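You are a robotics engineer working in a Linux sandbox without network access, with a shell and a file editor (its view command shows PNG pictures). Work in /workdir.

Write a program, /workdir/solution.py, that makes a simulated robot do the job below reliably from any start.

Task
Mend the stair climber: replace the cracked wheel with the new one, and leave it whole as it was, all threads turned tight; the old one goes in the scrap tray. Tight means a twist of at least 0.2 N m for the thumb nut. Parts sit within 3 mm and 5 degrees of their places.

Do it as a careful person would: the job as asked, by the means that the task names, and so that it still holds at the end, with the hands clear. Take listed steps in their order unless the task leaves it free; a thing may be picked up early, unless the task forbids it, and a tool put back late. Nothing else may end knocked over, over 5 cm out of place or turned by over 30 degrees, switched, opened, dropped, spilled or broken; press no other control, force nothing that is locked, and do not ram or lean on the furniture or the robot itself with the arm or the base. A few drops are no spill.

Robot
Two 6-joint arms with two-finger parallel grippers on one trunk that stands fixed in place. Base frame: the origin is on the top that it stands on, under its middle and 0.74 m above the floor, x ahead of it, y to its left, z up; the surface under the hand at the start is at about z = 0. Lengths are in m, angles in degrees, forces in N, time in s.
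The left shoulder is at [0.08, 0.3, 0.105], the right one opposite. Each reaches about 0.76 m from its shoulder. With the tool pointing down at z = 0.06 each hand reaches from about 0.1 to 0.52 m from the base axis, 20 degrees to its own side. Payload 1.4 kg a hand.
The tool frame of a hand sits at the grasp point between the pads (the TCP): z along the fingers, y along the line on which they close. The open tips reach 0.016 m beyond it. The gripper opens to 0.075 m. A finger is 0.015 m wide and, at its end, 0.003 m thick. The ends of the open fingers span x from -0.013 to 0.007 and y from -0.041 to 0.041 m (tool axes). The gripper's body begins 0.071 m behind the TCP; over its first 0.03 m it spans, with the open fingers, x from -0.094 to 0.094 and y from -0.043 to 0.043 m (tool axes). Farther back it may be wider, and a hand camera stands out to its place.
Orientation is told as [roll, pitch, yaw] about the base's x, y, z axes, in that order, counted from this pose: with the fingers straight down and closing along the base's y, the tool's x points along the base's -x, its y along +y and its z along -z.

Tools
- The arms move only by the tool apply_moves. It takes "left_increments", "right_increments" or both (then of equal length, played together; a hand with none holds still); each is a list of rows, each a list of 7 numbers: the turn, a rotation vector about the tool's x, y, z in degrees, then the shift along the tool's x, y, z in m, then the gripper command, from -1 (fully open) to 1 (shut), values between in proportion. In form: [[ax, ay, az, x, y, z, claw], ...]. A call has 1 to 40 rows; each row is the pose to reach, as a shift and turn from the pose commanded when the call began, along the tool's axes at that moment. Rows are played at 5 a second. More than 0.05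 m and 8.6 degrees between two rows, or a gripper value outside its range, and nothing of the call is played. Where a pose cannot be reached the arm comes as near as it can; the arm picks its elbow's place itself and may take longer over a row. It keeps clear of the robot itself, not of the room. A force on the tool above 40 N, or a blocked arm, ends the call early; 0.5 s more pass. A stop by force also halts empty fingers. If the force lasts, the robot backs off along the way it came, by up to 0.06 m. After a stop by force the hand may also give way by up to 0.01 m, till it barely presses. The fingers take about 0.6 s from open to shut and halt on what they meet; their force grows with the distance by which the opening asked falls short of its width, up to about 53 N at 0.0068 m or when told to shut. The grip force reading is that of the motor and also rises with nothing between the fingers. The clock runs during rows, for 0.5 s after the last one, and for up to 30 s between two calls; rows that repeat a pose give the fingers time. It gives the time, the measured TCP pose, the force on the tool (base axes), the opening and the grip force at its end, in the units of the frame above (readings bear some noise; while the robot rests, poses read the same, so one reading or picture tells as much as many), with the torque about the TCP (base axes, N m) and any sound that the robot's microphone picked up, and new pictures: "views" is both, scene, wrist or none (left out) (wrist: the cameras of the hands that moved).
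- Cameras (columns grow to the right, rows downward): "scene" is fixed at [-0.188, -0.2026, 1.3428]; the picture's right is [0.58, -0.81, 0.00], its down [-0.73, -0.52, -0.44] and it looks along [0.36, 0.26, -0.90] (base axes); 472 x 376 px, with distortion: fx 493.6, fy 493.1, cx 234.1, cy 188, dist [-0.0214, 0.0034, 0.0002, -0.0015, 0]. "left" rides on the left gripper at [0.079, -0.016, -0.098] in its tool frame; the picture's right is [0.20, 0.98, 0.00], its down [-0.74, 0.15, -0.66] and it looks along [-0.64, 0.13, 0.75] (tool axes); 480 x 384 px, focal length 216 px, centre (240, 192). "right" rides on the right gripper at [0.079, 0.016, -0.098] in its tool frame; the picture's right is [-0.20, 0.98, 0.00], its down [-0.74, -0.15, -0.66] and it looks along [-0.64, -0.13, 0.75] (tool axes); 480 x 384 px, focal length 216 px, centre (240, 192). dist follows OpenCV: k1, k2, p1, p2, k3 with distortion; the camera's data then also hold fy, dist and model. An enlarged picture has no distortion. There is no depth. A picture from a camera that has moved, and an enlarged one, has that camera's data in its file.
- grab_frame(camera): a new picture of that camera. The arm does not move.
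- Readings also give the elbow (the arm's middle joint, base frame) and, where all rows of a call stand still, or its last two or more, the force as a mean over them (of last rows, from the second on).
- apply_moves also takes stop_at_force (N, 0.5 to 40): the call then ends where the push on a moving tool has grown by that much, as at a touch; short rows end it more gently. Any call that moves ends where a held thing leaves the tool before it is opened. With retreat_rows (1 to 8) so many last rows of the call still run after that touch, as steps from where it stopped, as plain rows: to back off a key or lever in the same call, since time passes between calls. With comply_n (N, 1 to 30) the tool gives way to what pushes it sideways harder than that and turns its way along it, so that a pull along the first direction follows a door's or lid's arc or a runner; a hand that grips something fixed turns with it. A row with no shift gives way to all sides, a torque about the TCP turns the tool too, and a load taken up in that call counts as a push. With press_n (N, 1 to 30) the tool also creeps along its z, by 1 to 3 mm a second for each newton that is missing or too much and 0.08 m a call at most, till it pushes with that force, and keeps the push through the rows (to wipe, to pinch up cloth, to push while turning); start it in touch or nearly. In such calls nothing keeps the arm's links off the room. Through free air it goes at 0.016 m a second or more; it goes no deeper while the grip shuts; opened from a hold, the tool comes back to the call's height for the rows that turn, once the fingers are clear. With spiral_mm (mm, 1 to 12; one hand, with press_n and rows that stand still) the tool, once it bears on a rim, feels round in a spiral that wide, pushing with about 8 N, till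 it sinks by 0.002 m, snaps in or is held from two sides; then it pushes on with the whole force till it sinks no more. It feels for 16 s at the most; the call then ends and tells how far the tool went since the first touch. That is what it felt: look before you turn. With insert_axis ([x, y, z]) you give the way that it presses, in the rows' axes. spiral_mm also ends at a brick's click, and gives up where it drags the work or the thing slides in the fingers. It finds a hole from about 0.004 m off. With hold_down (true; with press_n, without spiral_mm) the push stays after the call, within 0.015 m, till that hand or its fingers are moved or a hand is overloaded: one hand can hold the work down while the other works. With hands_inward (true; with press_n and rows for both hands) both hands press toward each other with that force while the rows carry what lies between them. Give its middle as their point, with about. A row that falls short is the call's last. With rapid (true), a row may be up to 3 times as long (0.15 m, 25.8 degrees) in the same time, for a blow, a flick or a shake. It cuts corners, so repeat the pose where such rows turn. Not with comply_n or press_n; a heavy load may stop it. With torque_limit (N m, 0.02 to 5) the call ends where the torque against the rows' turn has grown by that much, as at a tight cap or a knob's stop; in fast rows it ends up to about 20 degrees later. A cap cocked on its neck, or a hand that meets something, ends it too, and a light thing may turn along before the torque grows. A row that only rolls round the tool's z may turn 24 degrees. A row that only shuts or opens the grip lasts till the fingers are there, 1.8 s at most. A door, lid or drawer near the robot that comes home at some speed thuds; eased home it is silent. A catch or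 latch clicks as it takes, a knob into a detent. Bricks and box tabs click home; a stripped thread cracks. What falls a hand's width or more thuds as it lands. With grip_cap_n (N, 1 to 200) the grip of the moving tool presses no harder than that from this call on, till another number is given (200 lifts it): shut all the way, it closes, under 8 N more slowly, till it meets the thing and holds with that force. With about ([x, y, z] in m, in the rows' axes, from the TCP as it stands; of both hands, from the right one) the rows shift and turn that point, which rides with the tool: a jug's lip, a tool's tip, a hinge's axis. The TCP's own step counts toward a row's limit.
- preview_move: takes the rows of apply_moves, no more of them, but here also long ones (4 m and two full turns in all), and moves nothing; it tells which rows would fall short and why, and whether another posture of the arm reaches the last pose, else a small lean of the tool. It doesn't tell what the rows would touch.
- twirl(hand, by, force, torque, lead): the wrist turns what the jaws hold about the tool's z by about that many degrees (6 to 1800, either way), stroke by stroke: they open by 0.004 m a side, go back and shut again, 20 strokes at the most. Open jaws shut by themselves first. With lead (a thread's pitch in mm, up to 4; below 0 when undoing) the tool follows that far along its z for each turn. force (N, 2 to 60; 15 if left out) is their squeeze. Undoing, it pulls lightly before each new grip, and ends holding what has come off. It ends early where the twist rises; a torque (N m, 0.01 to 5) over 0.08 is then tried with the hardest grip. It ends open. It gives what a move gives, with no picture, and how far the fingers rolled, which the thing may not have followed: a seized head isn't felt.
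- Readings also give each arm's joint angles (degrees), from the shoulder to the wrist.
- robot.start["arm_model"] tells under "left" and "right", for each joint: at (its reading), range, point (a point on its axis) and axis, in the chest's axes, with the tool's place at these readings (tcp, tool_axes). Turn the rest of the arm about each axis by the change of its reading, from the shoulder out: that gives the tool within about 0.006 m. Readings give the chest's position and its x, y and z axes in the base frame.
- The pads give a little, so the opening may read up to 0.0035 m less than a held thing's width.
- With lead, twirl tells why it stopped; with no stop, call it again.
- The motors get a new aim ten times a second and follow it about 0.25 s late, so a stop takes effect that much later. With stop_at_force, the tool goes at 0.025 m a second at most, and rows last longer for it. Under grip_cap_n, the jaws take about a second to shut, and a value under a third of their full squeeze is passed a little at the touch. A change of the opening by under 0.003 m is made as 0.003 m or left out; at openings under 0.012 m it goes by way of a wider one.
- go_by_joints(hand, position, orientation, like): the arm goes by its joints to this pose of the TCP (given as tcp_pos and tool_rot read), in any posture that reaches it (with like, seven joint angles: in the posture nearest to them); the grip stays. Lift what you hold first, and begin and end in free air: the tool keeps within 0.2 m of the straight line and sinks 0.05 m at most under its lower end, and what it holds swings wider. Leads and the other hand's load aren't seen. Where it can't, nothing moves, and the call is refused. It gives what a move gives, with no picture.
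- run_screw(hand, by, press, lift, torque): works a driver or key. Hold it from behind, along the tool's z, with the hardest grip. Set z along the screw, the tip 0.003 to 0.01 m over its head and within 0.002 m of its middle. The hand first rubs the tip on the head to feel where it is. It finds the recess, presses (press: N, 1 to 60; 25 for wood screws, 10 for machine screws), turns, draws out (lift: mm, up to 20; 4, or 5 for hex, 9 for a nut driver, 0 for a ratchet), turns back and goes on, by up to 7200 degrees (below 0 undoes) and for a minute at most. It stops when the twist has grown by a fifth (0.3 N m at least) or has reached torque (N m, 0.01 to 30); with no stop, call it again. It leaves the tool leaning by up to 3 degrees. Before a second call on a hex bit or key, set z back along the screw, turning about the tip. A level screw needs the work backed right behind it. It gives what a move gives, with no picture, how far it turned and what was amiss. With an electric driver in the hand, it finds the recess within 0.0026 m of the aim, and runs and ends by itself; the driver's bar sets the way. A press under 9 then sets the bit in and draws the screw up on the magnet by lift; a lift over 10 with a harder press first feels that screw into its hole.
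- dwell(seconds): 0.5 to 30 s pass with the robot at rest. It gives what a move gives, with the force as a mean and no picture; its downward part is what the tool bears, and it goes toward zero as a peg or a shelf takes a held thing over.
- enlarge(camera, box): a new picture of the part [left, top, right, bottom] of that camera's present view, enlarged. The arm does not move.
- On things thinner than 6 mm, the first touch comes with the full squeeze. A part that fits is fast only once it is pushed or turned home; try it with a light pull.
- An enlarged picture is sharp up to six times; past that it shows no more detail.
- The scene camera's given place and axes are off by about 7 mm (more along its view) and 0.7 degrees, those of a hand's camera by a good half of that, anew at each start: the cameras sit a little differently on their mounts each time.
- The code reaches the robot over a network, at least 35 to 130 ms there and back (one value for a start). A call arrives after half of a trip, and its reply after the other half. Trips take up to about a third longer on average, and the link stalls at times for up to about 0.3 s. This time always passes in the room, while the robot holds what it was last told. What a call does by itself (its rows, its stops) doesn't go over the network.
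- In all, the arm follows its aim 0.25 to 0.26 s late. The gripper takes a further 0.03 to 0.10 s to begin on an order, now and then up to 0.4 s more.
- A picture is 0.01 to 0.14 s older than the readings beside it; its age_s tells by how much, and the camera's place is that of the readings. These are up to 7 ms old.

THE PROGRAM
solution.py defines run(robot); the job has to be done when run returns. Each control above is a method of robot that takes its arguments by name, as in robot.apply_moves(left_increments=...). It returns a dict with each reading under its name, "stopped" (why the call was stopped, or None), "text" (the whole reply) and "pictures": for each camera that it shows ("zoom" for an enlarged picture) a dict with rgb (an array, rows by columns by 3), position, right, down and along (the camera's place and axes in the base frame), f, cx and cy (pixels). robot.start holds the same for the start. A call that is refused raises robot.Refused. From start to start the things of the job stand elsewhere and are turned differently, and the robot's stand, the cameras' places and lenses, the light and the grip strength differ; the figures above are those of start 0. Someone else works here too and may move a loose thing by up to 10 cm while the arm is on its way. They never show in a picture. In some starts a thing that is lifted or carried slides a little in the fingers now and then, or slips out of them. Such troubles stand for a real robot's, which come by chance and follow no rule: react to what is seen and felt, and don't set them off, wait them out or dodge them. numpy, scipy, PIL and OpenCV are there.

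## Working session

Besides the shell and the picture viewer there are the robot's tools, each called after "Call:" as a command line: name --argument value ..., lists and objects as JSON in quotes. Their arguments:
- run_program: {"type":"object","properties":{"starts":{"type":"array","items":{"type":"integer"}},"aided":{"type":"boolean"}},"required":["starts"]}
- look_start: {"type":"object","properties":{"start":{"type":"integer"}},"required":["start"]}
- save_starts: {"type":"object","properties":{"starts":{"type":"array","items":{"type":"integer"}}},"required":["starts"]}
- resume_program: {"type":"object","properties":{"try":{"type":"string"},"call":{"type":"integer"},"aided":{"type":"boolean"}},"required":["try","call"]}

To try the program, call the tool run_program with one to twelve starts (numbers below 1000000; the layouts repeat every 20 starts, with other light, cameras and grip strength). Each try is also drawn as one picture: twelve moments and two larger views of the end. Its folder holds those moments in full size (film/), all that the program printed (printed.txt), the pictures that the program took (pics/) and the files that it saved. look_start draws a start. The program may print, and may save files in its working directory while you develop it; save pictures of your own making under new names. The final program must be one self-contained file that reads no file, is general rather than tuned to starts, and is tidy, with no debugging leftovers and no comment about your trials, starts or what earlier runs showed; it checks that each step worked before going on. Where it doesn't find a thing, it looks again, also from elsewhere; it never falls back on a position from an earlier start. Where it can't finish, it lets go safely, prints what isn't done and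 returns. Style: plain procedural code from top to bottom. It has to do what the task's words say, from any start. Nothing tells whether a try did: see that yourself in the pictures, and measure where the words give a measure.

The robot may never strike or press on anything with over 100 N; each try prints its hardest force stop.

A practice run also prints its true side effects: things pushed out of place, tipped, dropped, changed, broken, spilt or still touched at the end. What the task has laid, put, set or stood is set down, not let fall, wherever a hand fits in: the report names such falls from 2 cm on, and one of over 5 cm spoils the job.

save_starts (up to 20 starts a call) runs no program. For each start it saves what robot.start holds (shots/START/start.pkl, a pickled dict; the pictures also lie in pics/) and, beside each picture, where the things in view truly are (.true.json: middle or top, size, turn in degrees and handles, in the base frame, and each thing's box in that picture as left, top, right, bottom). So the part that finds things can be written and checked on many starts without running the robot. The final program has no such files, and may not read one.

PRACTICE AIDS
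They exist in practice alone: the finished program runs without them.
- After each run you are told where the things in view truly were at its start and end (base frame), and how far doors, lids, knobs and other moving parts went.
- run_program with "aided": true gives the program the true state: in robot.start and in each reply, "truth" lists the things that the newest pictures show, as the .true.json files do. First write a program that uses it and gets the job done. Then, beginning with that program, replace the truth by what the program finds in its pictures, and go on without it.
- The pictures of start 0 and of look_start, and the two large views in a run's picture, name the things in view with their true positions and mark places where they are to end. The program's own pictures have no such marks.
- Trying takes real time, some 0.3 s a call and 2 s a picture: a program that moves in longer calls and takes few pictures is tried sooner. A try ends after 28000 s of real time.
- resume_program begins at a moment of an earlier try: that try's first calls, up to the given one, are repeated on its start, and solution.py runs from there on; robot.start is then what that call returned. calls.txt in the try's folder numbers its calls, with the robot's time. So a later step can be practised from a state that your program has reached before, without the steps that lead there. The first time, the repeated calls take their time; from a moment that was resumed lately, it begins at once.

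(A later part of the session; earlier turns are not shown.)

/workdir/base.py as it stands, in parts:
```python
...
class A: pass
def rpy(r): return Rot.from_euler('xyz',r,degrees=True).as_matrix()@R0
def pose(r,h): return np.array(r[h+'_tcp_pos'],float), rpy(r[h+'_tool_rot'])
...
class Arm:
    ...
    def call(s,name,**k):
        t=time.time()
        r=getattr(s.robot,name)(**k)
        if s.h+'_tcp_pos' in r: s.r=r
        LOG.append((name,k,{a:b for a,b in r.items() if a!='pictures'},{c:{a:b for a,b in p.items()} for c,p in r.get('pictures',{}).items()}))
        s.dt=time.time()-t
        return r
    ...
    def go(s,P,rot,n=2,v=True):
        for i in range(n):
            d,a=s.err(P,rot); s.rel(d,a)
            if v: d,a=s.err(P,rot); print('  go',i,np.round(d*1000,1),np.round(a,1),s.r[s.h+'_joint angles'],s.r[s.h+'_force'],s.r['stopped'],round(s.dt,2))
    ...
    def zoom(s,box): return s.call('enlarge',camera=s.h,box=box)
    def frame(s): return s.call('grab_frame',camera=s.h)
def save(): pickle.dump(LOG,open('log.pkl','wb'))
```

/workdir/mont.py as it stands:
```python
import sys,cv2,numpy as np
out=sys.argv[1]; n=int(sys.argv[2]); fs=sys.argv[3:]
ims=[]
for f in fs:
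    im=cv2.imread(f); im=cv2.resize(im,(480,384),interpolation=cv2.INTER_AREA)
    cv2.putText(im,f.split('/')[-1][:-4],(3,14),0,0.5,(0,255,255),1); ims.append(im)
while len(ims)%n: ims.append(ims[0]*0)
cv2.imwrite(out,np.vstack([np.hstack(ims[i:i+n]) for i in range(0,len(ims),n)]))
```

```bash
cd /workdir; ls runs/005_start4 runs/005_start4/pics | head -60 | tr '\n' ' '; cut -c1-200 runs/005_start4/printed.txt | head -105; python3 mont.py tmp/m.png 4 $(ls runs/005_start4/pics/*.png | tail -n +4)
```

```text
runs/005_start4: calls.txt film film.png log.pkl pics printed.txt solution.py  runs/005_start4/pics: 000_left.json 000_left.png 000_right.json 000_right.png 000_scene.json 000_scene.png 008_right.json 008_right.png 009_zoom.json 009_zoom.png 014_right.json 014_right.png 015_zoom.json 015_zoom.png 021_right.json 021_right.png 022_zoom.json 022_zoom.png 028_right.json 028_right.png 029_zoom.json 029_zoom.png 035_right.json 035_right.png 036_zoom.json 036_zoom.png 042_right.json 042_right.png 043_zoom.json 043_zoom.png 114_right.json 114_right.png 115_zoom.json 115_zoom.png 117_right.json 117_right.png 118_zoom.json 118_zoom.png /workdir/runs/005_start4 ['.link', 'solution.py', 'printed.txt', 'pics']
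  go 0 [-5.6  3.7 19.1] [-0.5 -0.6 -0.3] [2.4, 23.2, 0.0, 70.8, 86.6, 89.4, 2.1] [-1.1, -1.1, -1.2] None 1.11
  go 0 [-3.  16.1 -7.1] [-1.   1.5  3.6] [34.5, 24.3, 0.0, 67.3, 86.6, 90.1, 3.1] [-3.5, -2.2, -2.6] None 1.22
  go 1 [-1.1  9.  -2.7] [-0.6  1.1  2.4] [35.7, 25.4, 0.0, 66.8, 86.5, 90.2, 3.1] [-3.9, -2.4, -2.6] None 0.54
  go 2 [0.1 6.3 0. ] [-0.4  0.7  1.5] [36.3, 25.9, 0.0, 66.8, 86.5, 90.2, 2.7] [-3.3, -3.4, -1.9] None 0.55
  go 3 [-0.4  3.2  1.6] [-0.3  0.6  0.9] [36.6, 26.5, 0.0, 66.3, 86.5, 90.2, 2.5] [-4.4, -3.3, -2.5] None 0.57
  go 4 [-0.9  2.5  1. ] [-0.4  0.8  0.8] [36.7, 26.5, 0.0, 66.1, 86.5, 90.2, 2.5] [-2.9, -2.9, -3.1] None 1.02
taken dict_keys(['stopped', 'text', 'taken', 'truth', 'pictures']) 0.579282283782959
0.5362491607666016
  go 0 [61.5 49.7 21.7] [-0.5  1.   0.7] [36.8, 27.2, 0.0, 65.2, 86.5, 90.2, 2.5] [-3.2, -3.7, -3.2] None 0.61
  go 1 [59.8 48.1 22.1] [-0.7  1.1  0.6] [36.9, 27.6, 0.0, 64.6, 86.4, 90.2, 2.5] [-3.7, -3.6, -2.0] None 0.85
  go 2 [59.  47.1 23. ] [-0.7  1.1  0.6] [36.9, 27.9, 0.0, 64.4, 86.4, 90.2, 2.5] [-4.6, -2.9, -2.6] None 0.65
  go 3 [55.8 44.6 23.2] [-0.9  1.5  0.5] [36.9, 28.6, 0.0, 63.3, 86.4, 90.2, 2.4] [-3.1, -2.6, -2.7] None 0.88
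  go 0 [6.  0.4 5.2] [ 1.7 -2.5 -3.8] [34.3, 26.9, 0.0, 72.9, 83.2, 90.1, 30.4] [4.1, 3.2, 0.9] None 0.98
  go 1 [ 1.2 -0.1 -0.1] [ 0.3 -0.1  0.9] [33.5, 24.6, 0.0, 74.5, 81.1, 90.2, 34.4] [2.9, 2.4, 1.5] None 0.91
  go 2 [-1.  -1.2  0. ] [-0.1  0.5  1.6] [33.4, 24.5, 0.0, 74.7, 80.4, 90.2, 35.0] [4.1, 1.5, 0.9] None 0.51
  go 3 [-1.1  0.   0.1] [-0.2  0.4  0.6] [33.3, 24.5, 0.0, 74.7, 80.4, 90.1, 33.8] [0.4, 1.2, 0.5] None 0.64
  go 0 [-2.   4.2 -0.4] [ 0.3 -0.2  1.7] [41.9, 23.1, 0.0, 76.7, 80.6, 90.1, -46.3] [3.3, 2.5, 2.4] None 2.42
  go 1 [-1.1 -0.1  0.4] [ 0.1  0.  -0.8] [42.7, 23.1, 0.0, 76.9, 80.2, 90.1, -48.0] [1.9, 2.7, 1.6] None 1.03
  go 2 [-0.6  0.1  0.7] [ 0.1  0.1 -1.1] [42.8, 22.8, 0.0, 77.3, 79.9, 90.1, -48.3] [2.8, 2.8, 0.5] None 0.83
  go 3 [-0.1  0.2  0.6] [-0.   0.1 -0.5] [42.8, 22.7, 0.0, 77.4, 79.9, 90.1, -47.7] [3.3, 2.0, 0.7] None 0.79
  go 0 [ 3.9 -3.  -1. ] [ 0.1 -0.2 -1.9] [31.3, 19.2, 0.0, 81.9, 79.2, 90.0, 69.4] [3.8, 2.5, 1.3] None 2.65
  go 1 [0.  0.8 0.3] [ 0.1 -0.1  1. ] [30.4, 19.0, 0.0, 82.4, 78.7, 90.0, 71.4] [2.7, 2.5, 0.6] None 0.99
  go 2 [-0.2  0.8  0.3] [ 0.1 -0.1  1.1] [30.3, 19.0, 0.0, 82.4, 78.7, 90.0, 71.4] [2.3, 2.1, 0.8] None 0.9
  go 3 [0.1 0.9 0.4] [ 0.  -0.1  0.7] [30.4, 19.0, 0.0, 82.4, 78.7, 90.0, 71.0] [0.5, 1.0, -0.3] None 0.65
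  go 0 [-3.6  0.1 -0.2] [-0.2  0.1  1.6] [32.9, 15.5, 0.0, 86.8, 77.5, 89.9, -0.5] [3.7, 2.8, 0.5] None 2.11
  go 1 [-1.   1.  -0.8] [-0.2  0.3 -0.9] [33.4, 14.8, 0.0, 87.6, 77.2, 89.9, -2.5] [3.1, 1.8, 1.3] None 1.13
  go 2 [ 1.4  0.5 -0.2] [-0.1  0.2 -1.3] [33.7, 14.6, 0.0, 88.0, 77.2, 90.0, -2.5] [2.0, 0.6, 0.8] None 0.75
  go 3 [1.6 0.2 0. ] [-0.2  0.1 -0.7] [33.7, 14.6, 0.0, 88.1, 77.2, 89.9, -2.0] [1.1, -0.7, 0.7] None 0.69
ax0 1 [[0.3061, -0.1372, 0.1249], [0.0, -0.1, 35.4], [-0.8, -1.4, -1.0], [-0.01, -0.03, 0.01], 0.075, 0.1, [33.7, 14.6, 0.0, 88.0, 77.3, 90.0, -1.6]] None 31.7 0.97
ax0 1 [[0.3063, -0.1375, 0.1249], [0.0, -0.1, 35.3], [-1.6, -0.7, -0.9], [0.01, 0.0, 0.03], 0.075, 0.2, [33.7, 14.6, 0.0, 88.0, 77.3, 90.0, -1.7]] None 32.5 0.69
ax0 1 [[0.3064, -0.1374, 0.1252], [0.0, -0.1, 35.3], [-2.0, -1.1, -1.7], [0.03, -0.04, 0.04], 0.075, 0.1, [33.7, 14.6, 0.0, 88.0, 77.3, 90.0, -1.7]] None 33.3 0.69
ax0 1 [[0.3076, -0.1371, 0.1261], [0.0, -0.3, 35.3], [-3.0, -1.0, -1.8], [-0.02, -0.02, 0.01], 0.075, 0.0, [33.6, 14.6, 0.0, 87.7, 77.3, 90.0, -1.7]] None 34.0 0.72
ax0 1 [[0.3089, -0.1367, 0.127], [0.0, -0.6, 35.2], [-1.6, -1.2, -2.5], [0.02, -0.03, 0.01], 0.075, 0.0, [33.5, 14.6, 0.0, 87.4, 77.3, 90.0, -1.7]] None 34.8 1.12
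ax0 1 [[0.3094, -0.1366, 0.1273], [0.0, -0.8, 35.2], [-3.0, -1.7, -2.4], [0.0, -0.01, -0.02], 0.075, 0.0, [33.5, 14.7, 0.0, 87.3, 77.3, 90.0, -1.7]] None 35.6 0.69
ax0 1 [[0.3108, -0.1361, 0.1285], [0.0, -1.1, 35.1], [-3.3, -2.2, -1.9], [-0.04, -0.05, 0.02], 0.075, 0.0, [33.4, 14.7, 0.0, 86.9, 77.3, 90.0, -1.7]] None 36.4 0.83
ax0 1 [[0.3109, -0.136, 0.1284], [0.0, -1.0, 35.1], [-3.8, -1.3, -1.5], [0.02, -0.04, -0.02], 0.075, 0.1, [33.4, 14.8, 0.0, 86.9, 77.3, 90.0, -1.7]] None 37.1 0.55
ax0 1 [[0.3126, -0.1353, 0.1276], [0.0, -1.0, 35.1], [-2.9, -1.4, -1.6], [0.03, -0.03, 0.0], 0.075, 0.1, [33.4, 15.2, 0.0, 86.6, 77.3, 90.0, -1.7]] None 37.9 0.84
ax0 1 [[0.3136, -0.1346, 0.1282], [0.0, -1.2, 35.1], [-4.3, -1.8, -1.6], [0.0, -0.04, 0.02], 0.075, 0.1, [33.3, 15.3, 0.0, 86.2, 77.3, 90.0, -1.8]] None 38.7 0.95
ax0 -1 [[0.3136, -0.1345, 0.1283], [0.0, -1.2, 35.1], [-3.3, -2.3, -1.8], [0.02, -0.03, -0.03], 0.075, 0.1, [33.4, 15.3, 0.0, 86.2, 77.3, 90.0, -1.7]] None 39.4 0.57
ax0 -1 [[0.3138, -0.1345, 0.1283], [0.0, -1.2, 35.1], [-1.8, -0.6, -1.1], [0.04, -0.03, -0.02], 0.075, 0.1, [33.3, 15.3, 0.0, 86.2, 77.3, 90.0, -1.7]] None 40.3 1.41
ax0 -1 [[0.3137, -0.1342, 0.1283], [0.0, -1.3, 35.1], [-0.4, -0.7, -1.2], [0.03, -0.05, 0.02], 0.075, 0.1, [33.4, 15.3, 0.0, 86.2, 77.3, 90.0, -1.7]] None 41.0 0.81
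ax0 -1 [[0.3134, -0.1339, 0.1284], [0.0, -1.3, 35.2], [-1.0, -0.5, -0.1], [0.01, 0.0, -0.02], 0.075, 0.0, [33.5, 15.3, 0.0, 86.2, 77.3, 90.0, -1.7]] None 41.8 0.75
ax0 -1 [[0.3134, -0.1338, 0.1285], [0.0, -1.3, 35.2], [0.7, -0.7, 0.8], [-0.05, -0.03, -0.01], 0.075, 0.1, [33.5, 15.3, 0.0, 86.1, 77.3, 90.0, -1.7]] None 42.6 0.69
ax0 -1 [[0.3131, -0.1334, 0.1286], [0.0, -1.3, 35.2], [1.1, 0.6, 0.9], [0.03, -0.02, 0.01], 0.075, 0.1, [33.6, 15.3, 0.0, 86.1, 77.3, 90.0, -1.7]] None 43.3 0.76
ax0 -1 [[0.313, -0.1334, 0.1286], [0.0, -1.3, 35.3], [1.8, 1.6, 2.6], [-0.03, -0.02, 0.0], 0.075, 0.1, [33.6, 15.3, 0.0, 86.1, 77.3, 90.0, -1.7]] None 44.1 0.67
ax0 -1 [[0.3124, -0.1332, 0.128], [0.0, -1.1, 35.3], [2.2, 0.7, 2.3], [0.03, 0.0, 0.03], 0.075, 0.1, [33.7, 15.3, 0.0, 86.3, 77.3, 90.0, -1.6]] None 44.9 0.55
ax0 -1 [[0.312, -0.1334, 0.1277], [0.0, -1.0, 35.3], [2.8, 0.9, 1.1], [0.02, -0.02, -0.01], 0.075, 0.0, [33.7, 15.3, 0.0, 86.4, 77.3, 90.0, -1.6]] None 45.6 0.96
ax0 -1 [[0.3105, -0.1342, 0.1264], [0.0, -0.7, 35.3], [2.5, 2.3, 0.5], [-0.01, -0.02, 0.05], 0.075, 0.1, [33.7, 15.3, 0.0, 86.8, 77.3, 90.0, -1.6]] None 46.4 0.6
ax1 1 [[0.31, -0.1341, 0.1261], [0.0, -0.6, 35.2], [2.8, 0.9, 1.3], [-0.02, 0.01, -0.02], 0.075, 0.0, [33.7, 15.3, 0.0, 86.9, 77.3, 89.9, -1.4]] None 47.2 0.57
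ax1 1 [[0.3098, -0.1337, 0.1259], [0.0, -0.6, 35.1], [1.8, 0.5, 0.8], [0.0, -0.03, 0.02], 0.075, 0.2, [33.8, 15.3, 0.0, 86.9, 77.3, 89.9, -1.3]] None 48.0 0.56
ax1 1 [[0.3091, -0.1332, 0.126], [0.0, -0.5, 35.1], [1.1, -0.6, -0.2], [0.01, -0.01, 0.04], 0.075, 0.1, [34.0, 15.3, 0.0, 86.9, 77.3, 89.9, -1.2]] None 48.7 0.94
ax1 1 [[0.3089, -0.1324, 0.1259], [0.0, -0.5, 35.1], [0.4, 0.0, -0.3], [-0.02, -0.01, 0.03], 0.075, 0.1, [34.1, 15.3, 0.0, 86.9, 77.3, 89.9, -1.0]] None 49.5 0.64
ax1 1 [[0.3083, -0.1315, 0.1257], [0.1, -0.5, 35.1], [-0.2, -1.2, -0.1], [-0.03, -0.01, 0.03], 0.075, 0.0, [34.3, 15.3, 0.0, 86.9, 77.3, 89.9, -0.9]] None 50.3 0.55
ax1 1 [[0.3077, -0.1308, 0.1259], [0.1, -0.5, 35.1], [0.0, -0.7, -0.9], [-0.02, -0.02, 0.05], 0.075, 0.1, [34.4, 15.3, 0.0, 86.9, 77.3, 89.9, -0.7]] None 51.0 1.3
ax1 1 [[0.3074, -0.1307, 0.1259], [0.1, -0.5, 35.1], [-0.2, -0.8, -1.1], [0.01, -0.02, 0.02], 0.075, 0.0, [34.4, 15.3, 0.0, 86.9, 77.3, 89.9, -0.7]] None 51.8 0.58
ax1 1 [[0.307, -0.1294, 0.1259], [0.1, -0.5, 35.1], [0.6, -0.5, -0.1], [0.02, -0.04, 0.06], 0.075, 0.1, [34.6, 15.3, 0.0, 86.9, 77.3, 89.9, -0.5]] None 52.6 0.73
ax1 1 [[0.3068, -0.1291, 0.1258], [0.1, -0.5, 35.1], [-1.2, -2.1, -0.9], [0.03, -0.04, 0.02], 0.075, 0.1, [34.7, 15.3, 0.0, 86.9, 77.3, 89.9, -0.4]] None 53.4 0.72
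ax1 1 [[0.3066, -0.1283, 0.1261], [0.1, -0.6, 35.1], [-2.2, -1.8, -1.2], [0.0, -0.05, 0.03], 0.075, 0.1, [34.8, 15.3, 0.0, 86.8, 77.3, 89.9, -0.3]] None 54.1 0.73
ax1 -1 [[0.3068, -0.1281, 0.1263], [0.1, -0.7, 35.1], [-1.6, -0.8, -0.8], [0.02, 0.01, 0.02], 0.075, 0.0, [34.9, 15.3, 0.0, 86.7, 77.3, 89.9, -0.3]] None 54.9 0.61
ax1 -1 [[0.3069, -0.1282, 0.1264], [0.1, -0.7, 35.1], [-0.9, -1.2, -0.5], [0.02, -0.03, -0.01], 0.075, 0.1, [34.8, 15.3, 0.0, 86.7, 77.3, 89.9, -0.3]] None 55.7 0.57
ax1 -1 [[0.307, -0.1283, 0.1265], [0.1, -0.7, 35.1], [0.2, 0.4, -0.2], [0.05, 0.02, -0.02], 0.075, 0.1, [34.8, 15.3, 0.0, 86.7, 77.3, 89.9, -0.3]] None 56.4 1.1
ax1 -1 [[0.307, -0.1283, 0.1265], [0.1, -0.7, 35.1], [1.1, -0.5, -1.0], [-0.02, 0.0, -0.02], 0.075, 0.0, [34.8, 15.3, 0.0, 86.7, 77.3, 89.9, -0.3]] None 57.2 0.63
ax1 -1 [[0.3072, -0.1289, 0.1266], [0.1, -0.7, 35.0], [1.5, -0.7, 0.2], [-0.01, 0.0, -0.01], 0.075, 0.1, [34.7, 15.3, 0.0, 86.7, 77.3, 89.9, -0.3]] None 58.0 0.76
ax1 -1 [[0.3075, -0.1292, 0.1267], [0.1, -0.7, 35.0], [0.9, 0.3, 0.9], [0.01, -0.05, 0.0], 0.075, 0.0, [34.6, 15.3, 0.0, 86.7, 77.3, 89.9, -0.4]] None 58.8 0.72
ax1 -1 [[0.3077, -0.1294, 0.1268], [0.1, -0.7, 34.9], [0.1, 0.8, 1.0], [0.01, -0.01, -0.03], 0.075, 0.0, [34.6, 15.3, 0.0, 86.7, 77.3, 89.9, -0.4]] None 59.5 0.91
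ax1 -1 [[0.3079, -0.1297, 0.1268], [0.1, -0.7, 34.9], [1.4, 1.8, 1.0], [0.0, -0.04, -0.01], 0.075, 0.1, [34.5, 15.3, 0.0, 86.7, 77.3, 89.9, -0.4]] None 60.3 0.83
ax1 -1 [[0.3079, -0.1298, 0.1269], [0.1, -0.7, 34.9], [2.7, 2.1, 1.4], [0.02, -0.01, -0.08], 0.075, 0.0, [34.5, 15.3, 0.0, 86.7, 77.3, 89.9, -0.4]] None 61.1 0.74
ax1 -1 [[0.308, -0.1301, 0.1268], [0.1, -0.7, 34.9], [1.8, 2.8, 0.7], [0.01, -0.01, -0.05], 0.075, 0.0, [34.4, 15.3, 0.0, 86.7, 77.3, 89.9, -0.5]] None 61.8 1.21
ax2 1 [[0.3079, -0.1303, 0.1269], [0.1, -0.7, 35.0], [1.5, 1.9, 1.1], [0.03, -0.05, -0.02], 0.075, 0.0, [34.4, 15.2, 0.0, 86.7, 77.3, 89.9, -0.5]] None 62.6 0.73
ax2 1 [[0.3078, -0.1304, 0.1269], [0.1, -0.6, 35.0], [2.1, 3.1, 1.1], [0.02, -0.03, -0.03], 0.075, 0.0, [34.4, 15.2, 0.0, 86.7, 77.4, 89.9, -0.5]] None 63.4 0.59
ax2 1 [[0.3078, -0.1305, 0.127], [0.1, -0.6, 34.9], [1.4, 1.5, 0.2], [-0.01, -0.02, 0.02], 0.075, 0.0, [34.4, 15.2, 0.0, 86.7, 77.4, 89.9, -0.5]] None 64.1 0.87
ax2 1 [[0.3077, -0.1306, 0.127], [0.1, -0.6, 34.9], [1.5, 0.9, -0.2], [0.01, -0.05, -0.04], 0.075, 0.1, [34.4, 15.2, 0.0, 86.7, 77.4, 89.9, -0.5]] None 64.9 0.88
ax2 1 [[0.3071, -0.1311, 0.127], [0.1, -0.5, 34.9], [1.3, 1.4, -0.4], [0.02, -0.03, -0.02], 0.075, 0.0, [34.4, 15.2, 0.0, 86.7, 77.6, 89.9, -0.5]] None 65.7 0.67
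ax2 1 [[0.3071, -0.1311, 0.1271], [0.1, -0.5, 34.9], [0.4, 1.4, -0.2], [0.03, -0.03, -0.03], 0.075, 0.1, [34.4, 15.2, 0.0, 86.7, 77.6, 89.9, -0.5]] None 66.5 0.69
ax2 1 [[0.3066, -0.1316, 0.1274], [0.1, -0.3, 34.9], [0.5, 1.2, -0.6], [-0.02, -0.07, -0.03], 0.075, 0.1, [34.4, 15.2, 0.0, 86.7, 77.8, 89.9, -0.5]] None 67.2 1.15
ax2 1 [[0.3059, -0.132, 0.1278], [0.1, -0.1, 34.9], [0.5, 0.2, -0.9], [0.0, 0.0, -0.05], 0.075, 0.1, [34.4, 15.2, 0.0, 86.7, 78.0, 89.9, -0.5]] None 68.0 0.78
ax2 1 [[0.305, -0.1327, 0.1279], [0.1, 0.1, 34.9], [-0.7, -0.7, -1.6], [-0.01, -0.04, -0.05], 0.075, 0.0, [34.3, 15.2, 0.0, 86.7, 78.2, 89.9, -0.6]] None 68.8 0.68
ax2 1 [[0.3045, -0.1332, 0.1282], [0.1, 0.3, 34.9], [0.4, 0.6, -0.8], [0.0, -0.05, -0.02], 0.075, 0.0, [34.3, 15.2, 0.0, 86.7, 78.4, 89.9, -0.6]] None 69.5 0.71
ax2 -1 [[0.3045, -0.1332, 0.1283], [0.1, 0.2, 34.9], [-0.8, 0.1, -1.8], [-0.02, -0.04, -0.03], 0.075, 0.1, [34.3, 15.2, 0.0, 86.6, 78.4, 89.9, -0.6]] None 70.4 0.64
ax2 -1 [[0.3047, -0.1331, 0.1283], [0.1, 0.2, 34.9], [0.1, 0.9, -0.7], [-0.03, -0.03, -0.06], 0.075, 0.1, [34.3, 15.2, 0.0, 86.6, 78.4, 89.9, -0.6]] None 71.2 0.76
ax2 -1 [[0.3049, -0.133, 0.1283], [0.1, 0.1, 34.9], [-0.2, 0.4, -0.6], [0.0, 0.0, -0.03], 0.075, 0.0, [34.3, 15.2, 0.0, 86.6, 78.3, 89.9, -0.6]] None 71.9 0.7
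ax2 -1 [[0.305, -0.133, 0.1283], [0.1, 0.1, 34.9], [1.1, 1.4, 0.6], [0.0, 0.0, -0.02], 0.075, 0.1, [34.3, 15.2, 0.0, 86.6, 78.3, 89.9, -0.6]] None 72.7 1.15
ax2 -1 [[0.3052, -0.1329, 0.1282], [0.1, 0.1, 34.9], [0.9, 1.2, 0.2], [0.0, 0.0, -0.03], 0.075, 0.2, [34.3, 15.1, 0.0, 86.6, 78.3, 89.9, -0.6]] None 73.5 0.77
ax2 -1 [[0.3052, -0.1329, 0.1283], [0.1, 0.0, 34.9], [1.6, 1.7, 1.0], [0.0, -0.01, -0.02], 0.075, 0.1, [34.3, 15.1, 0.0, 86.7, 78.3, 89.9, -0.6]] None 74.2 0.73
ax2 -1 [[0.3053, -0.1329, 0.1282], [0.1, 0.0, 34.9], [1.8, 1.5, 0.4], [0.0, 0.05, -0.02], 0.075, 0.0, [34.3, 15.1, 0.0, 86.7, 78.2, 89.9, -0.6]] None 75.0 0.77
ax2 -1 [[0.3055, -0.1328, 0.1281], [0.1, 0.0, 34.8], [2.9, 2.9, 1.3], [0.02, 0.02, -0.04], 0.075, 0.0, [34.3, 15.1, 0.0, 86.7, 78.1, 89.9, -0.6]] None 75.8 0.63
ax2 -1 [[0.306, -0.1329, 0.127], [0.1, -0.1, 34.8], [2.5, 1.7, 1.0], [-0.01, 0.02, 0.03], 0.075, 0.0, [34.3, 15.1, 0.0, 86.9, 77.9, 89.9, -0.6]] None 76.6 0.89
ax2 -1 [[0.3059, -0.1326, 0.1264], [0.1, -0.1, 34.8], [3.1, 2.1, 1.6], [-0.01, 0.01, -0.01], 0.075, 0.0, [34.3, 15.1, 0.0, 87.1, 77.7, 89.9, -0.6]] None 77.3 0.82
 [[0.3059, -0.1327, 0.1254], [0.1, -0.1, 34.8], [2.5, 2.5, 1.5], [-0.06, 0.01, -0.04], 0.0296, 0.0, [34.3, 15.1, 0.0, 87.3, 77.5, 89.9, -0.6]] None 78.9 1.73
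 [[0.3059, -0.1329, 0.1253], [0.1, 0.0, 34.8], [1.8, 1.7, 0.9], [0.0, 0.05, -0.05], 0.0, 40.0, [34.2, 15.1, 0.0, 87.4, 77.5, 89.9, -0.6]] None 80.6 1.71
```

View /workdir/tmp/m.png

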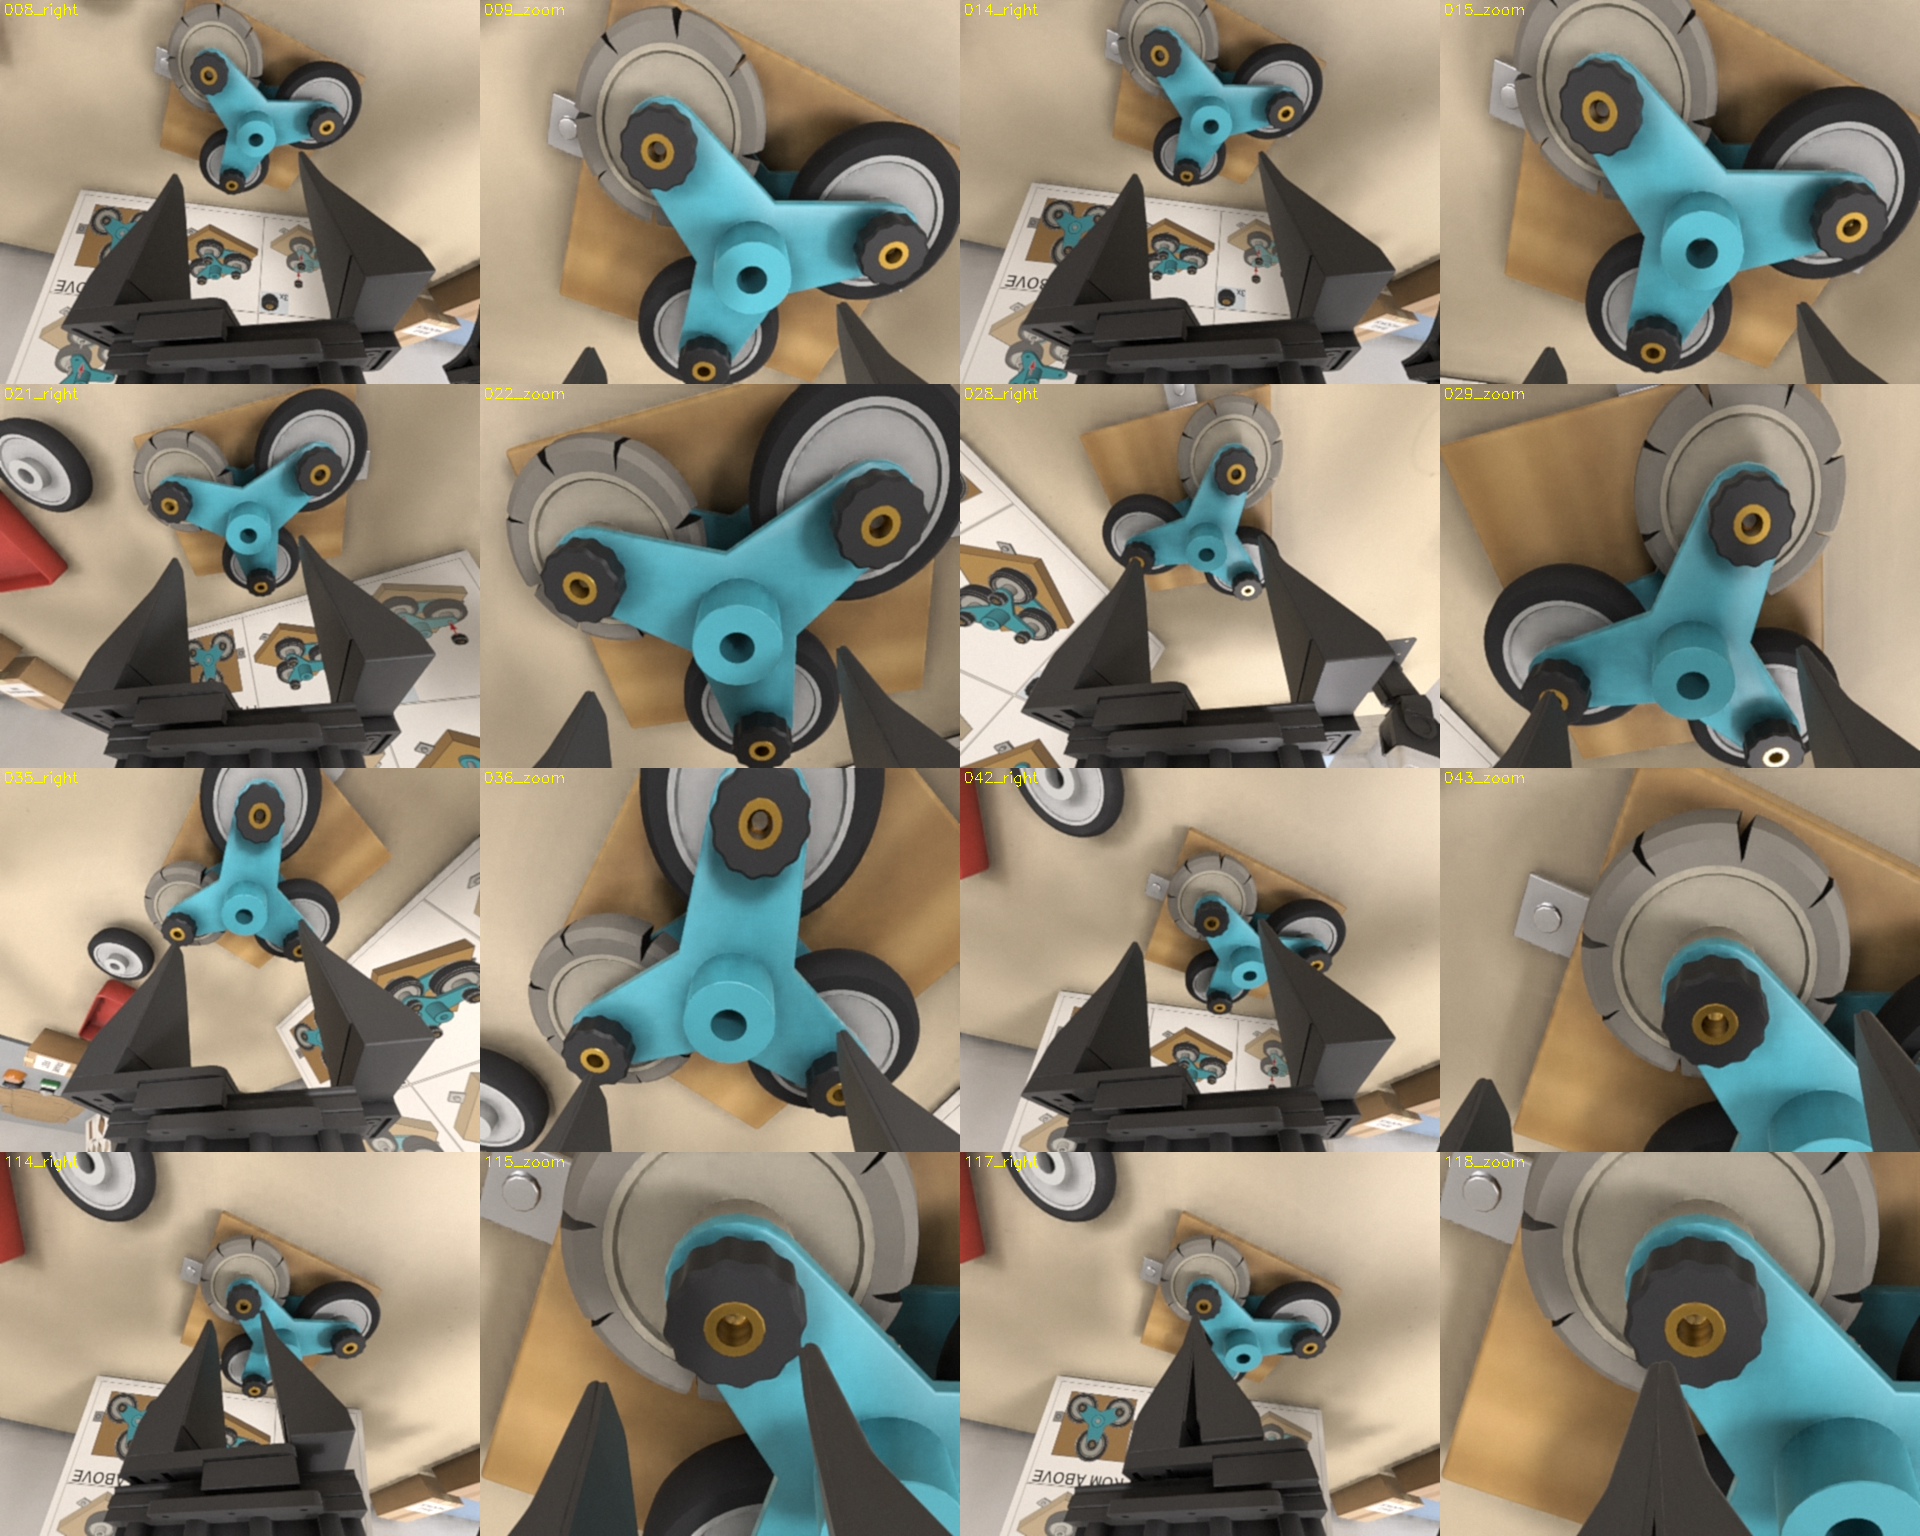

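```bash
cd /workdir; cat > kin.py <<'E'
import numpy as np
from scipy.spatial.transform import Rotation as Rot
J=[0,1,3,4,5,6]
class Kin:
    def __init__(s,start,h):
        m=start['arm_model'][h]
        c=np.array(start['chest position'])
        s.at=np.array(m['at'])[J]; s.rng=np.array(m['range'])[J]
        s.pt=np.array(m['point'])[J]+c; s.ax=np.array(m['axis'])[J]; s.ax/=np.linalg.norm(s.ax,axis=1)[:,None]
        s.tcp=np.array(m['tcp'])+c; s.R=Rot.from_matrix(np.array(m['tool_axes']).T).as_matrix()
    def fk(s,q):
        R=np.eye(3); t=np.zeros(3); P=[];A=[]
        for i in range(6):
            P.append(R@s.pt[i]+t); A.append(R@s.ax[i])
            Ri=Rot.from_rotvec(s.ax[i]*np.radians(q[i]-s.at[i])).as_matrix()
            t=t+R@(s.pt[i]-Ri@s.pt[i]); R=R@Ri
        p=R@s.tcp+t
        Jm=np.array([np.r_[np.cross(a,p-o),a] for o,a in zip(P,A)]).T
        return p,R@s.R,Jm
    def ik(s,p,R,q=None):
        q=np.array(s.at if q is None else q,float)
        for i in range(60):
            pp,RR,Jm=s.fk(q)
            e=np.r_[p-pp,Rot.from_matrix(R@RR.T).as_rotvec()]
            if np.linalg.norm(e)<1e-7: break
            d=np.degrees(np.linalg.solve(Jm.T@Jm+1e-6*np.eye(6),Jm.T@e))
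            q+=d*min(1,20/np.abs(d).max())
        return q,np.linalg.norm(e)
E
cat > t.py <<'E'
import pickle,numpy as np
from base import *; from kin import *
np.set_printoptions(precision=1,suppress=True,linewidth=200)
st=pickle.load(open('shots/4/start.pkl','rb'))
k=Kin(st,'right')
L=pickle.load(open('runs/005_start4/log.pkl','rb'))
for n,kw,r,p in L[:40:4]:
    if 'right_tcp_pos' in r:
        q=np.array(r['right_joint angles'])[J]; pp,R,_=k.fk(q); P,RR=pose(r,'right')
        print((pp-P)*1000,Rot.from_matrix(R@RR.T).as_rotvec(degrees=True))
print('J5 by radius (cols) and z (rows), yaw along the arm')
rs=np.arange(0.10,0.56,0.04)
print('    ',rs*100)
for z in (0.02,0.05,0.09,0.11,0.13,0.15,0.17,0.2):
    o=[];o2=[]
    for r in rs:
        q,e=k.ik(np.array([0.06+r,-0.3,z]),rpy([0,0,0]))
        o.append(q[3] if e<1e-4 else np.nan); o2.append(q[2] if e<1e-4 else np.nan)
    print(z,np.array(o),np.array(o2))
print(L[7][2]['text'],L[7][2]['truth'][:2])
for l in L[9:11]: print(l[2]['text'])
E
python3 t.py
```

```text
[ 0.   0.6 -0. ] [0.1 0.  0. ]
[ 0.3 -0.5  0.3] [-0.1 -0.   0. ]
[-0.2 -0.5  0.3] [-0. -0.  0.]
[-0.3  0.1 -0.1] [-0.   0.1  0. ]
[-0.2 -0.6  0.1] [-0.   0.  -0.1]
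[0.2 0.  0.3] [0. 0. 0.]
[-0.1 -0.4  0.4] [-0. -0.  0.]
J5 by radius (cols) and z (rows), yaw along the arm
     [10. 14. 18. 22. 26. 30. 34. 38. 42. 46. 50. 54.]
0.02 [57.  52.9 50.9 50.8 52.1 54.5 58.2 63.3 70.5 83.6  nan  nan] [148.6 141.9 134.3 125.7 116.1 105.6  93.7  79.9  62.5  34.    nan   nan]
0.05 [65.2 60.9 58.6 58.  58.9 61.  64.5 69.5 77.1  nan  nan  nan] [142.7 136.5 129.3 121.  111.7 101.2  89.2  75.   56.3   nan   nan   nan]
0.09 [74.9 70.8 68.3 67.4 67.9 69.8 73.1 78.3 87.4  nan  nan  nan] [134.1 128.5 121.7 113.7 104.6  94.1  81.8  66.5  44.5   nan   nan   nan]
0.11 [79.4 75.4 72.9 72.  72.4 74.2 77.6 83.1 94.1  nan  nan  nan] [129.5 124.1 117.5 109.7 100.6  90.   77.3  61.3  35.3   nan   nan   nan]
0.13 [83.8 79.9 77.5 76.5 76.9 78.8 82.3 88.4  nan  nan  nan  nan] [124.7 119.5 113.  105.3  96.2  85.4  72.3  55.    nan   nan   nan   nan]
0.15 [88.  84.3 82.  81.1 81.5 83.4 87.2 94.3  nan  nan  nan  nan] [119.7 114.6 108.2 100.5  91.3  80.3  66.6  47.2   nan   nan   nan   nan]
0.17 [ 92.2  88.7  86.5  85.6  86.2  88.3  92.6 101.7   nan   nan   nan   nan] [114.5 109.5 103.2  95.4  86.1  74.7  59.9  36.4   nan   nan   nan   nan]
0.2 [ 98.4  95.2  93.2  92.6  93.4  96.1 101.9   nan   nan   nan   nan   nan] [106.2 101.2  94.9  86.9  77.2  64.7  47.    nan   nan   nan   nan   nan]
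2.00 times; it has an f, cx and cy of its own [{'name': 'wheel', 'centre': [0.275, -0.266, 0.02], 'size': [0.076, 0.076, 0.04], 'yaw': 58.0, 'tilt': 0, 'foot_top_z': [0.0, 0.04]}, {'name': 'wheel', 'centre': [0.389, -0.09, 0.045], 'size': [0.076, 0.076, 0.04], 'yaw': -90.0, 'tilt': 0, 'foot_top_z': [0.025, 0.065]}]
time_s: 8.1
left_tcp_pos: [0.3981, 0.2939, 0.1162]
left_tool_rot: [-0.8, 0.1, 0.3]
left_force: [-0.2, 0.3, 0.9]
left_moment: [0.01, 0.0, 0.01]
left_width: 0.075
left_grasp_force: 0.1
left_joint angles: [0.5, 24.7, 0.0, 76.4, 78.9, 89.2, 0.8]
left_elbow: [0.19, 0.2991, 0.3451]
right_tcp_pos: [0.3402, -0.0881, 0.1479]
right_tool_rot: [-0.1, -1.3, 34.4]
right_force: [-3.7, -3.6, -2.0]
right_moment: [0.05, -0.01, -0.08]
right_width: 0.075
right_grasp_force: 0.1
right_joint angles: [36.9, 27.6, 0.0, 64.6, 86.4, 90.2, 2.5]
right_elbow: [0.1739, -0.215, 0.3392]
right hand out of reach, approached as far as the arm can: row 1 (row 1: joint 4 at its end (1 is at the shoulder); short by 0.025 m and 1.0 degrees)
right joints allow a turn about the tool's z of: [120.0, -120.0]
chest position: [-0.0, -0.0001, 0.1052]
chest axes: [[1.0, 0.0, 0.0], [0.0, 1.0, 0.0], [0.0, 0.0, 1.0]]
time_s: 8.8
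left_tcp_pos: [0.3981, 0.2939, 0.1162]
left_tool_rot: [-0.8, 0.1, 0.3]
left_force: [0.3, 0.1, 0.5]
left_moment: [0.02, 0.01, -0.02]
left_width: 0.075
left_grasp_force: 0.1
left_joint angles: [0.5, 24.7, 0.0, 76.4, 78.9, 89.2, 0.8]
left_elbow: [0.19, 0.2991, 0.3451]
right_tcp_pos: [0.341, -0.0871, 0.147]
right_tool_rot: [-0.1, -1.3, 34.4]
right_force: [-4.6, -2.9, -2.6]
right_moment: [0.05, -0.05, -0.02]
right_width: 0.075
right_grasp_force: 0.0
right_joint angles: [36.9, 27.9, 0.0, 64.4, 86.4, 90.2, 2.5]
right_elbow: [0.1754, -0.214, 0.3379]
right hand out of reach, approached as far as the arm can: row 1 (row 1: joint 4 at its end (1 is at the shoulder); short by 0.024 m and 1.0 degrees)
right joints allow a turn about the tool's z of: [120.0, -120.0]
chest position: [-0.0, -0.0001, 0.1052]
chest axes: [[1.0, 0.0, 0.0], [0.0, 1.0, 0.0], [0.0, 0.0, 1.0]]
```

```bash
cd /workdir; cat base.py > solution.py; cat >> solution.py <<'E'
def proj(p,X):
    d=np.array(X)-p['position']; z=d@p['along']
    return np.array([p['cx']+p['f']*(d@p['right'])/z,p['cy']+p['f']*(d@p['down'])/z])
def run(robot):
    a=Arm(robot,'right')
    sc=robot.start['pictures']['scene']
    def szoom(X,w=40):
        u,v=proj(sc,X); a.call('enlarge',camera='scene',box=[int(u-w),int(v-w*.8),int(u+w),int(v+w*.8)])
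    def wz(X,w=40):
        p=a.frame()['pictures']['right']
        u,v=proj(p,X); u=np.clip(u,w,480-w); v=np.clip(v,w*.8,384-w*.8); a.zoom([int(u-w),int(v-w*.8),int(u+w),int(v+w*.8)])
    for yaw in (0,50,-50):
        a.go([0.33,-0.25,0.10],[0,0,yaw],2,0)
        szoom([0.33,-0.25,0.12])
    a.go([0.275,-0.266,0.07],[0,0,10],3,0); wz([0.275,-0.266,0.025],70)
    a.zoom([200,90,280,154])
    a.go([0.31,-0.266,0.07],[0,0,10],3,0); wz([0.275,-0.266,0.025],100)
    a.go([0.20,-0.29,0.045],[0,0,10],3,0); wz([0.275,-0.266,0.025],50)
    a.go([0.20,-0.29,0.10],[0,0,10],1,0);
    a.go([0.20,-0.12,0.10],[0,0,30],1,0);
    a.go([0.20,-0.12,0.04],[0,0,30],3,0); wz([0.33,-0.09,0.05],60); wz([0.308,-0.137,0.06],40); wz([0.308,-0.043,0.06],40)
    a.go([0.20,-0.12,0.13],[0,0,30],1,0);
    a.go([0.335,-0.09,0.125],[0,0,35],3,0); a.frame()
    for b in ([130,10,290,138],[240,70,400,198],[160,110,320,238],[165,50,245,114],[215,115,295,179]): a.zoom(b)
    save()
E
```

```text
(no output)
```

Call:
run_program --starts '[4]'

```text
start 4: the program ran to its end; ended at 29 s after 46 calls; force stops 0; side effects: none; picture: runs/006_start4/film.png
truly, at the start (base frame, m): wheel middle [0.275, -0.266, 0.02], turned 58.0 degrees; wheel middle [0.389, -0.09, 0.045], turned -90.0 degrees; wheel middle [0.308, -0.043, 0.045], turned -90.0 degrees; star plate middle [0.348, -0.09, 0.08], turned -90.0 degrees; thumb nut middle [0.389, -0.09, 0.078], turned -90.0 degrees; thumb nut middle [0.308, -0.043, 0.078], turned -90.0 degrees; thumb nut middle [0.308, -0.137, 0.078], turned -90.0 degrees; cracked wheel middle [0.308, -0.137, 0.045], turned -90.0 degrees; scrap tray top [0.33, -0.425, 0.004], turned -90.0 degrees; scrap tray middle [0.33, -0.425, 0.018],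 turned -90.0 degrees; stock carton middle [0.475, 0.475, 0.025], turned -91.0 degrees; stock carton middle [0.285, 0.475, 0.025], turned -89.0 degrees; leaflet middle [0.59, -0.049, 0.133], turned -76.0 degrees; stock carton middle [0.665, 0.475, 0.025], turned -89.0 degrees; stock carton middle [0.475, -0.655, 0.025], turned -89.0 degrees; stock carton middle [0.285, -0.655, 0.025], turned -91.0 degrees
truly, at the end (base frame, m): wheel middle [0.331, -0.262, 0.02], turned 58.0 degrees; wheel middle [0.389, -0.09, 0.045], turned -90.0 degrees; wheel middle [0.308, -0.043, 0.045], turned -90.0 degrees; star plate middle [0.348, -0.09, 0.08], turned -90.0 degrees; thumb nut middle [0.389, -0.09, 0.078], turned -90.0 degrees; thumb nut middle [0.308, -0.043, 0.078], turned -90.0 degrees; thumb nut middle [0.308, -0.137, 0.078], turned -90.0 degrees; cracked wheel middle [0.308, -0.137, 0.045], turned -90.0 degrees; stock carton middle [0.475, 0.475, 0.025], turned -91.0 degrees; stock carton middle [0.285, 0.475, 0.025], turned -89.0 degrees; leaflet middle [0.59, -0.049, 0.133], turned -76.0 degrees; stock carton middle [0.665, 0.475, 0.025], turned -89.0 degrees; scrap tray middle [0.33, -0.425, 0.018], turned -90.0 degrees
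```

```bash
cd /workdir; python3 mont.py tmp/m.png 4 $(ls runs/006_start4/pics/*zoom.png)
```

```text
(no output)
```

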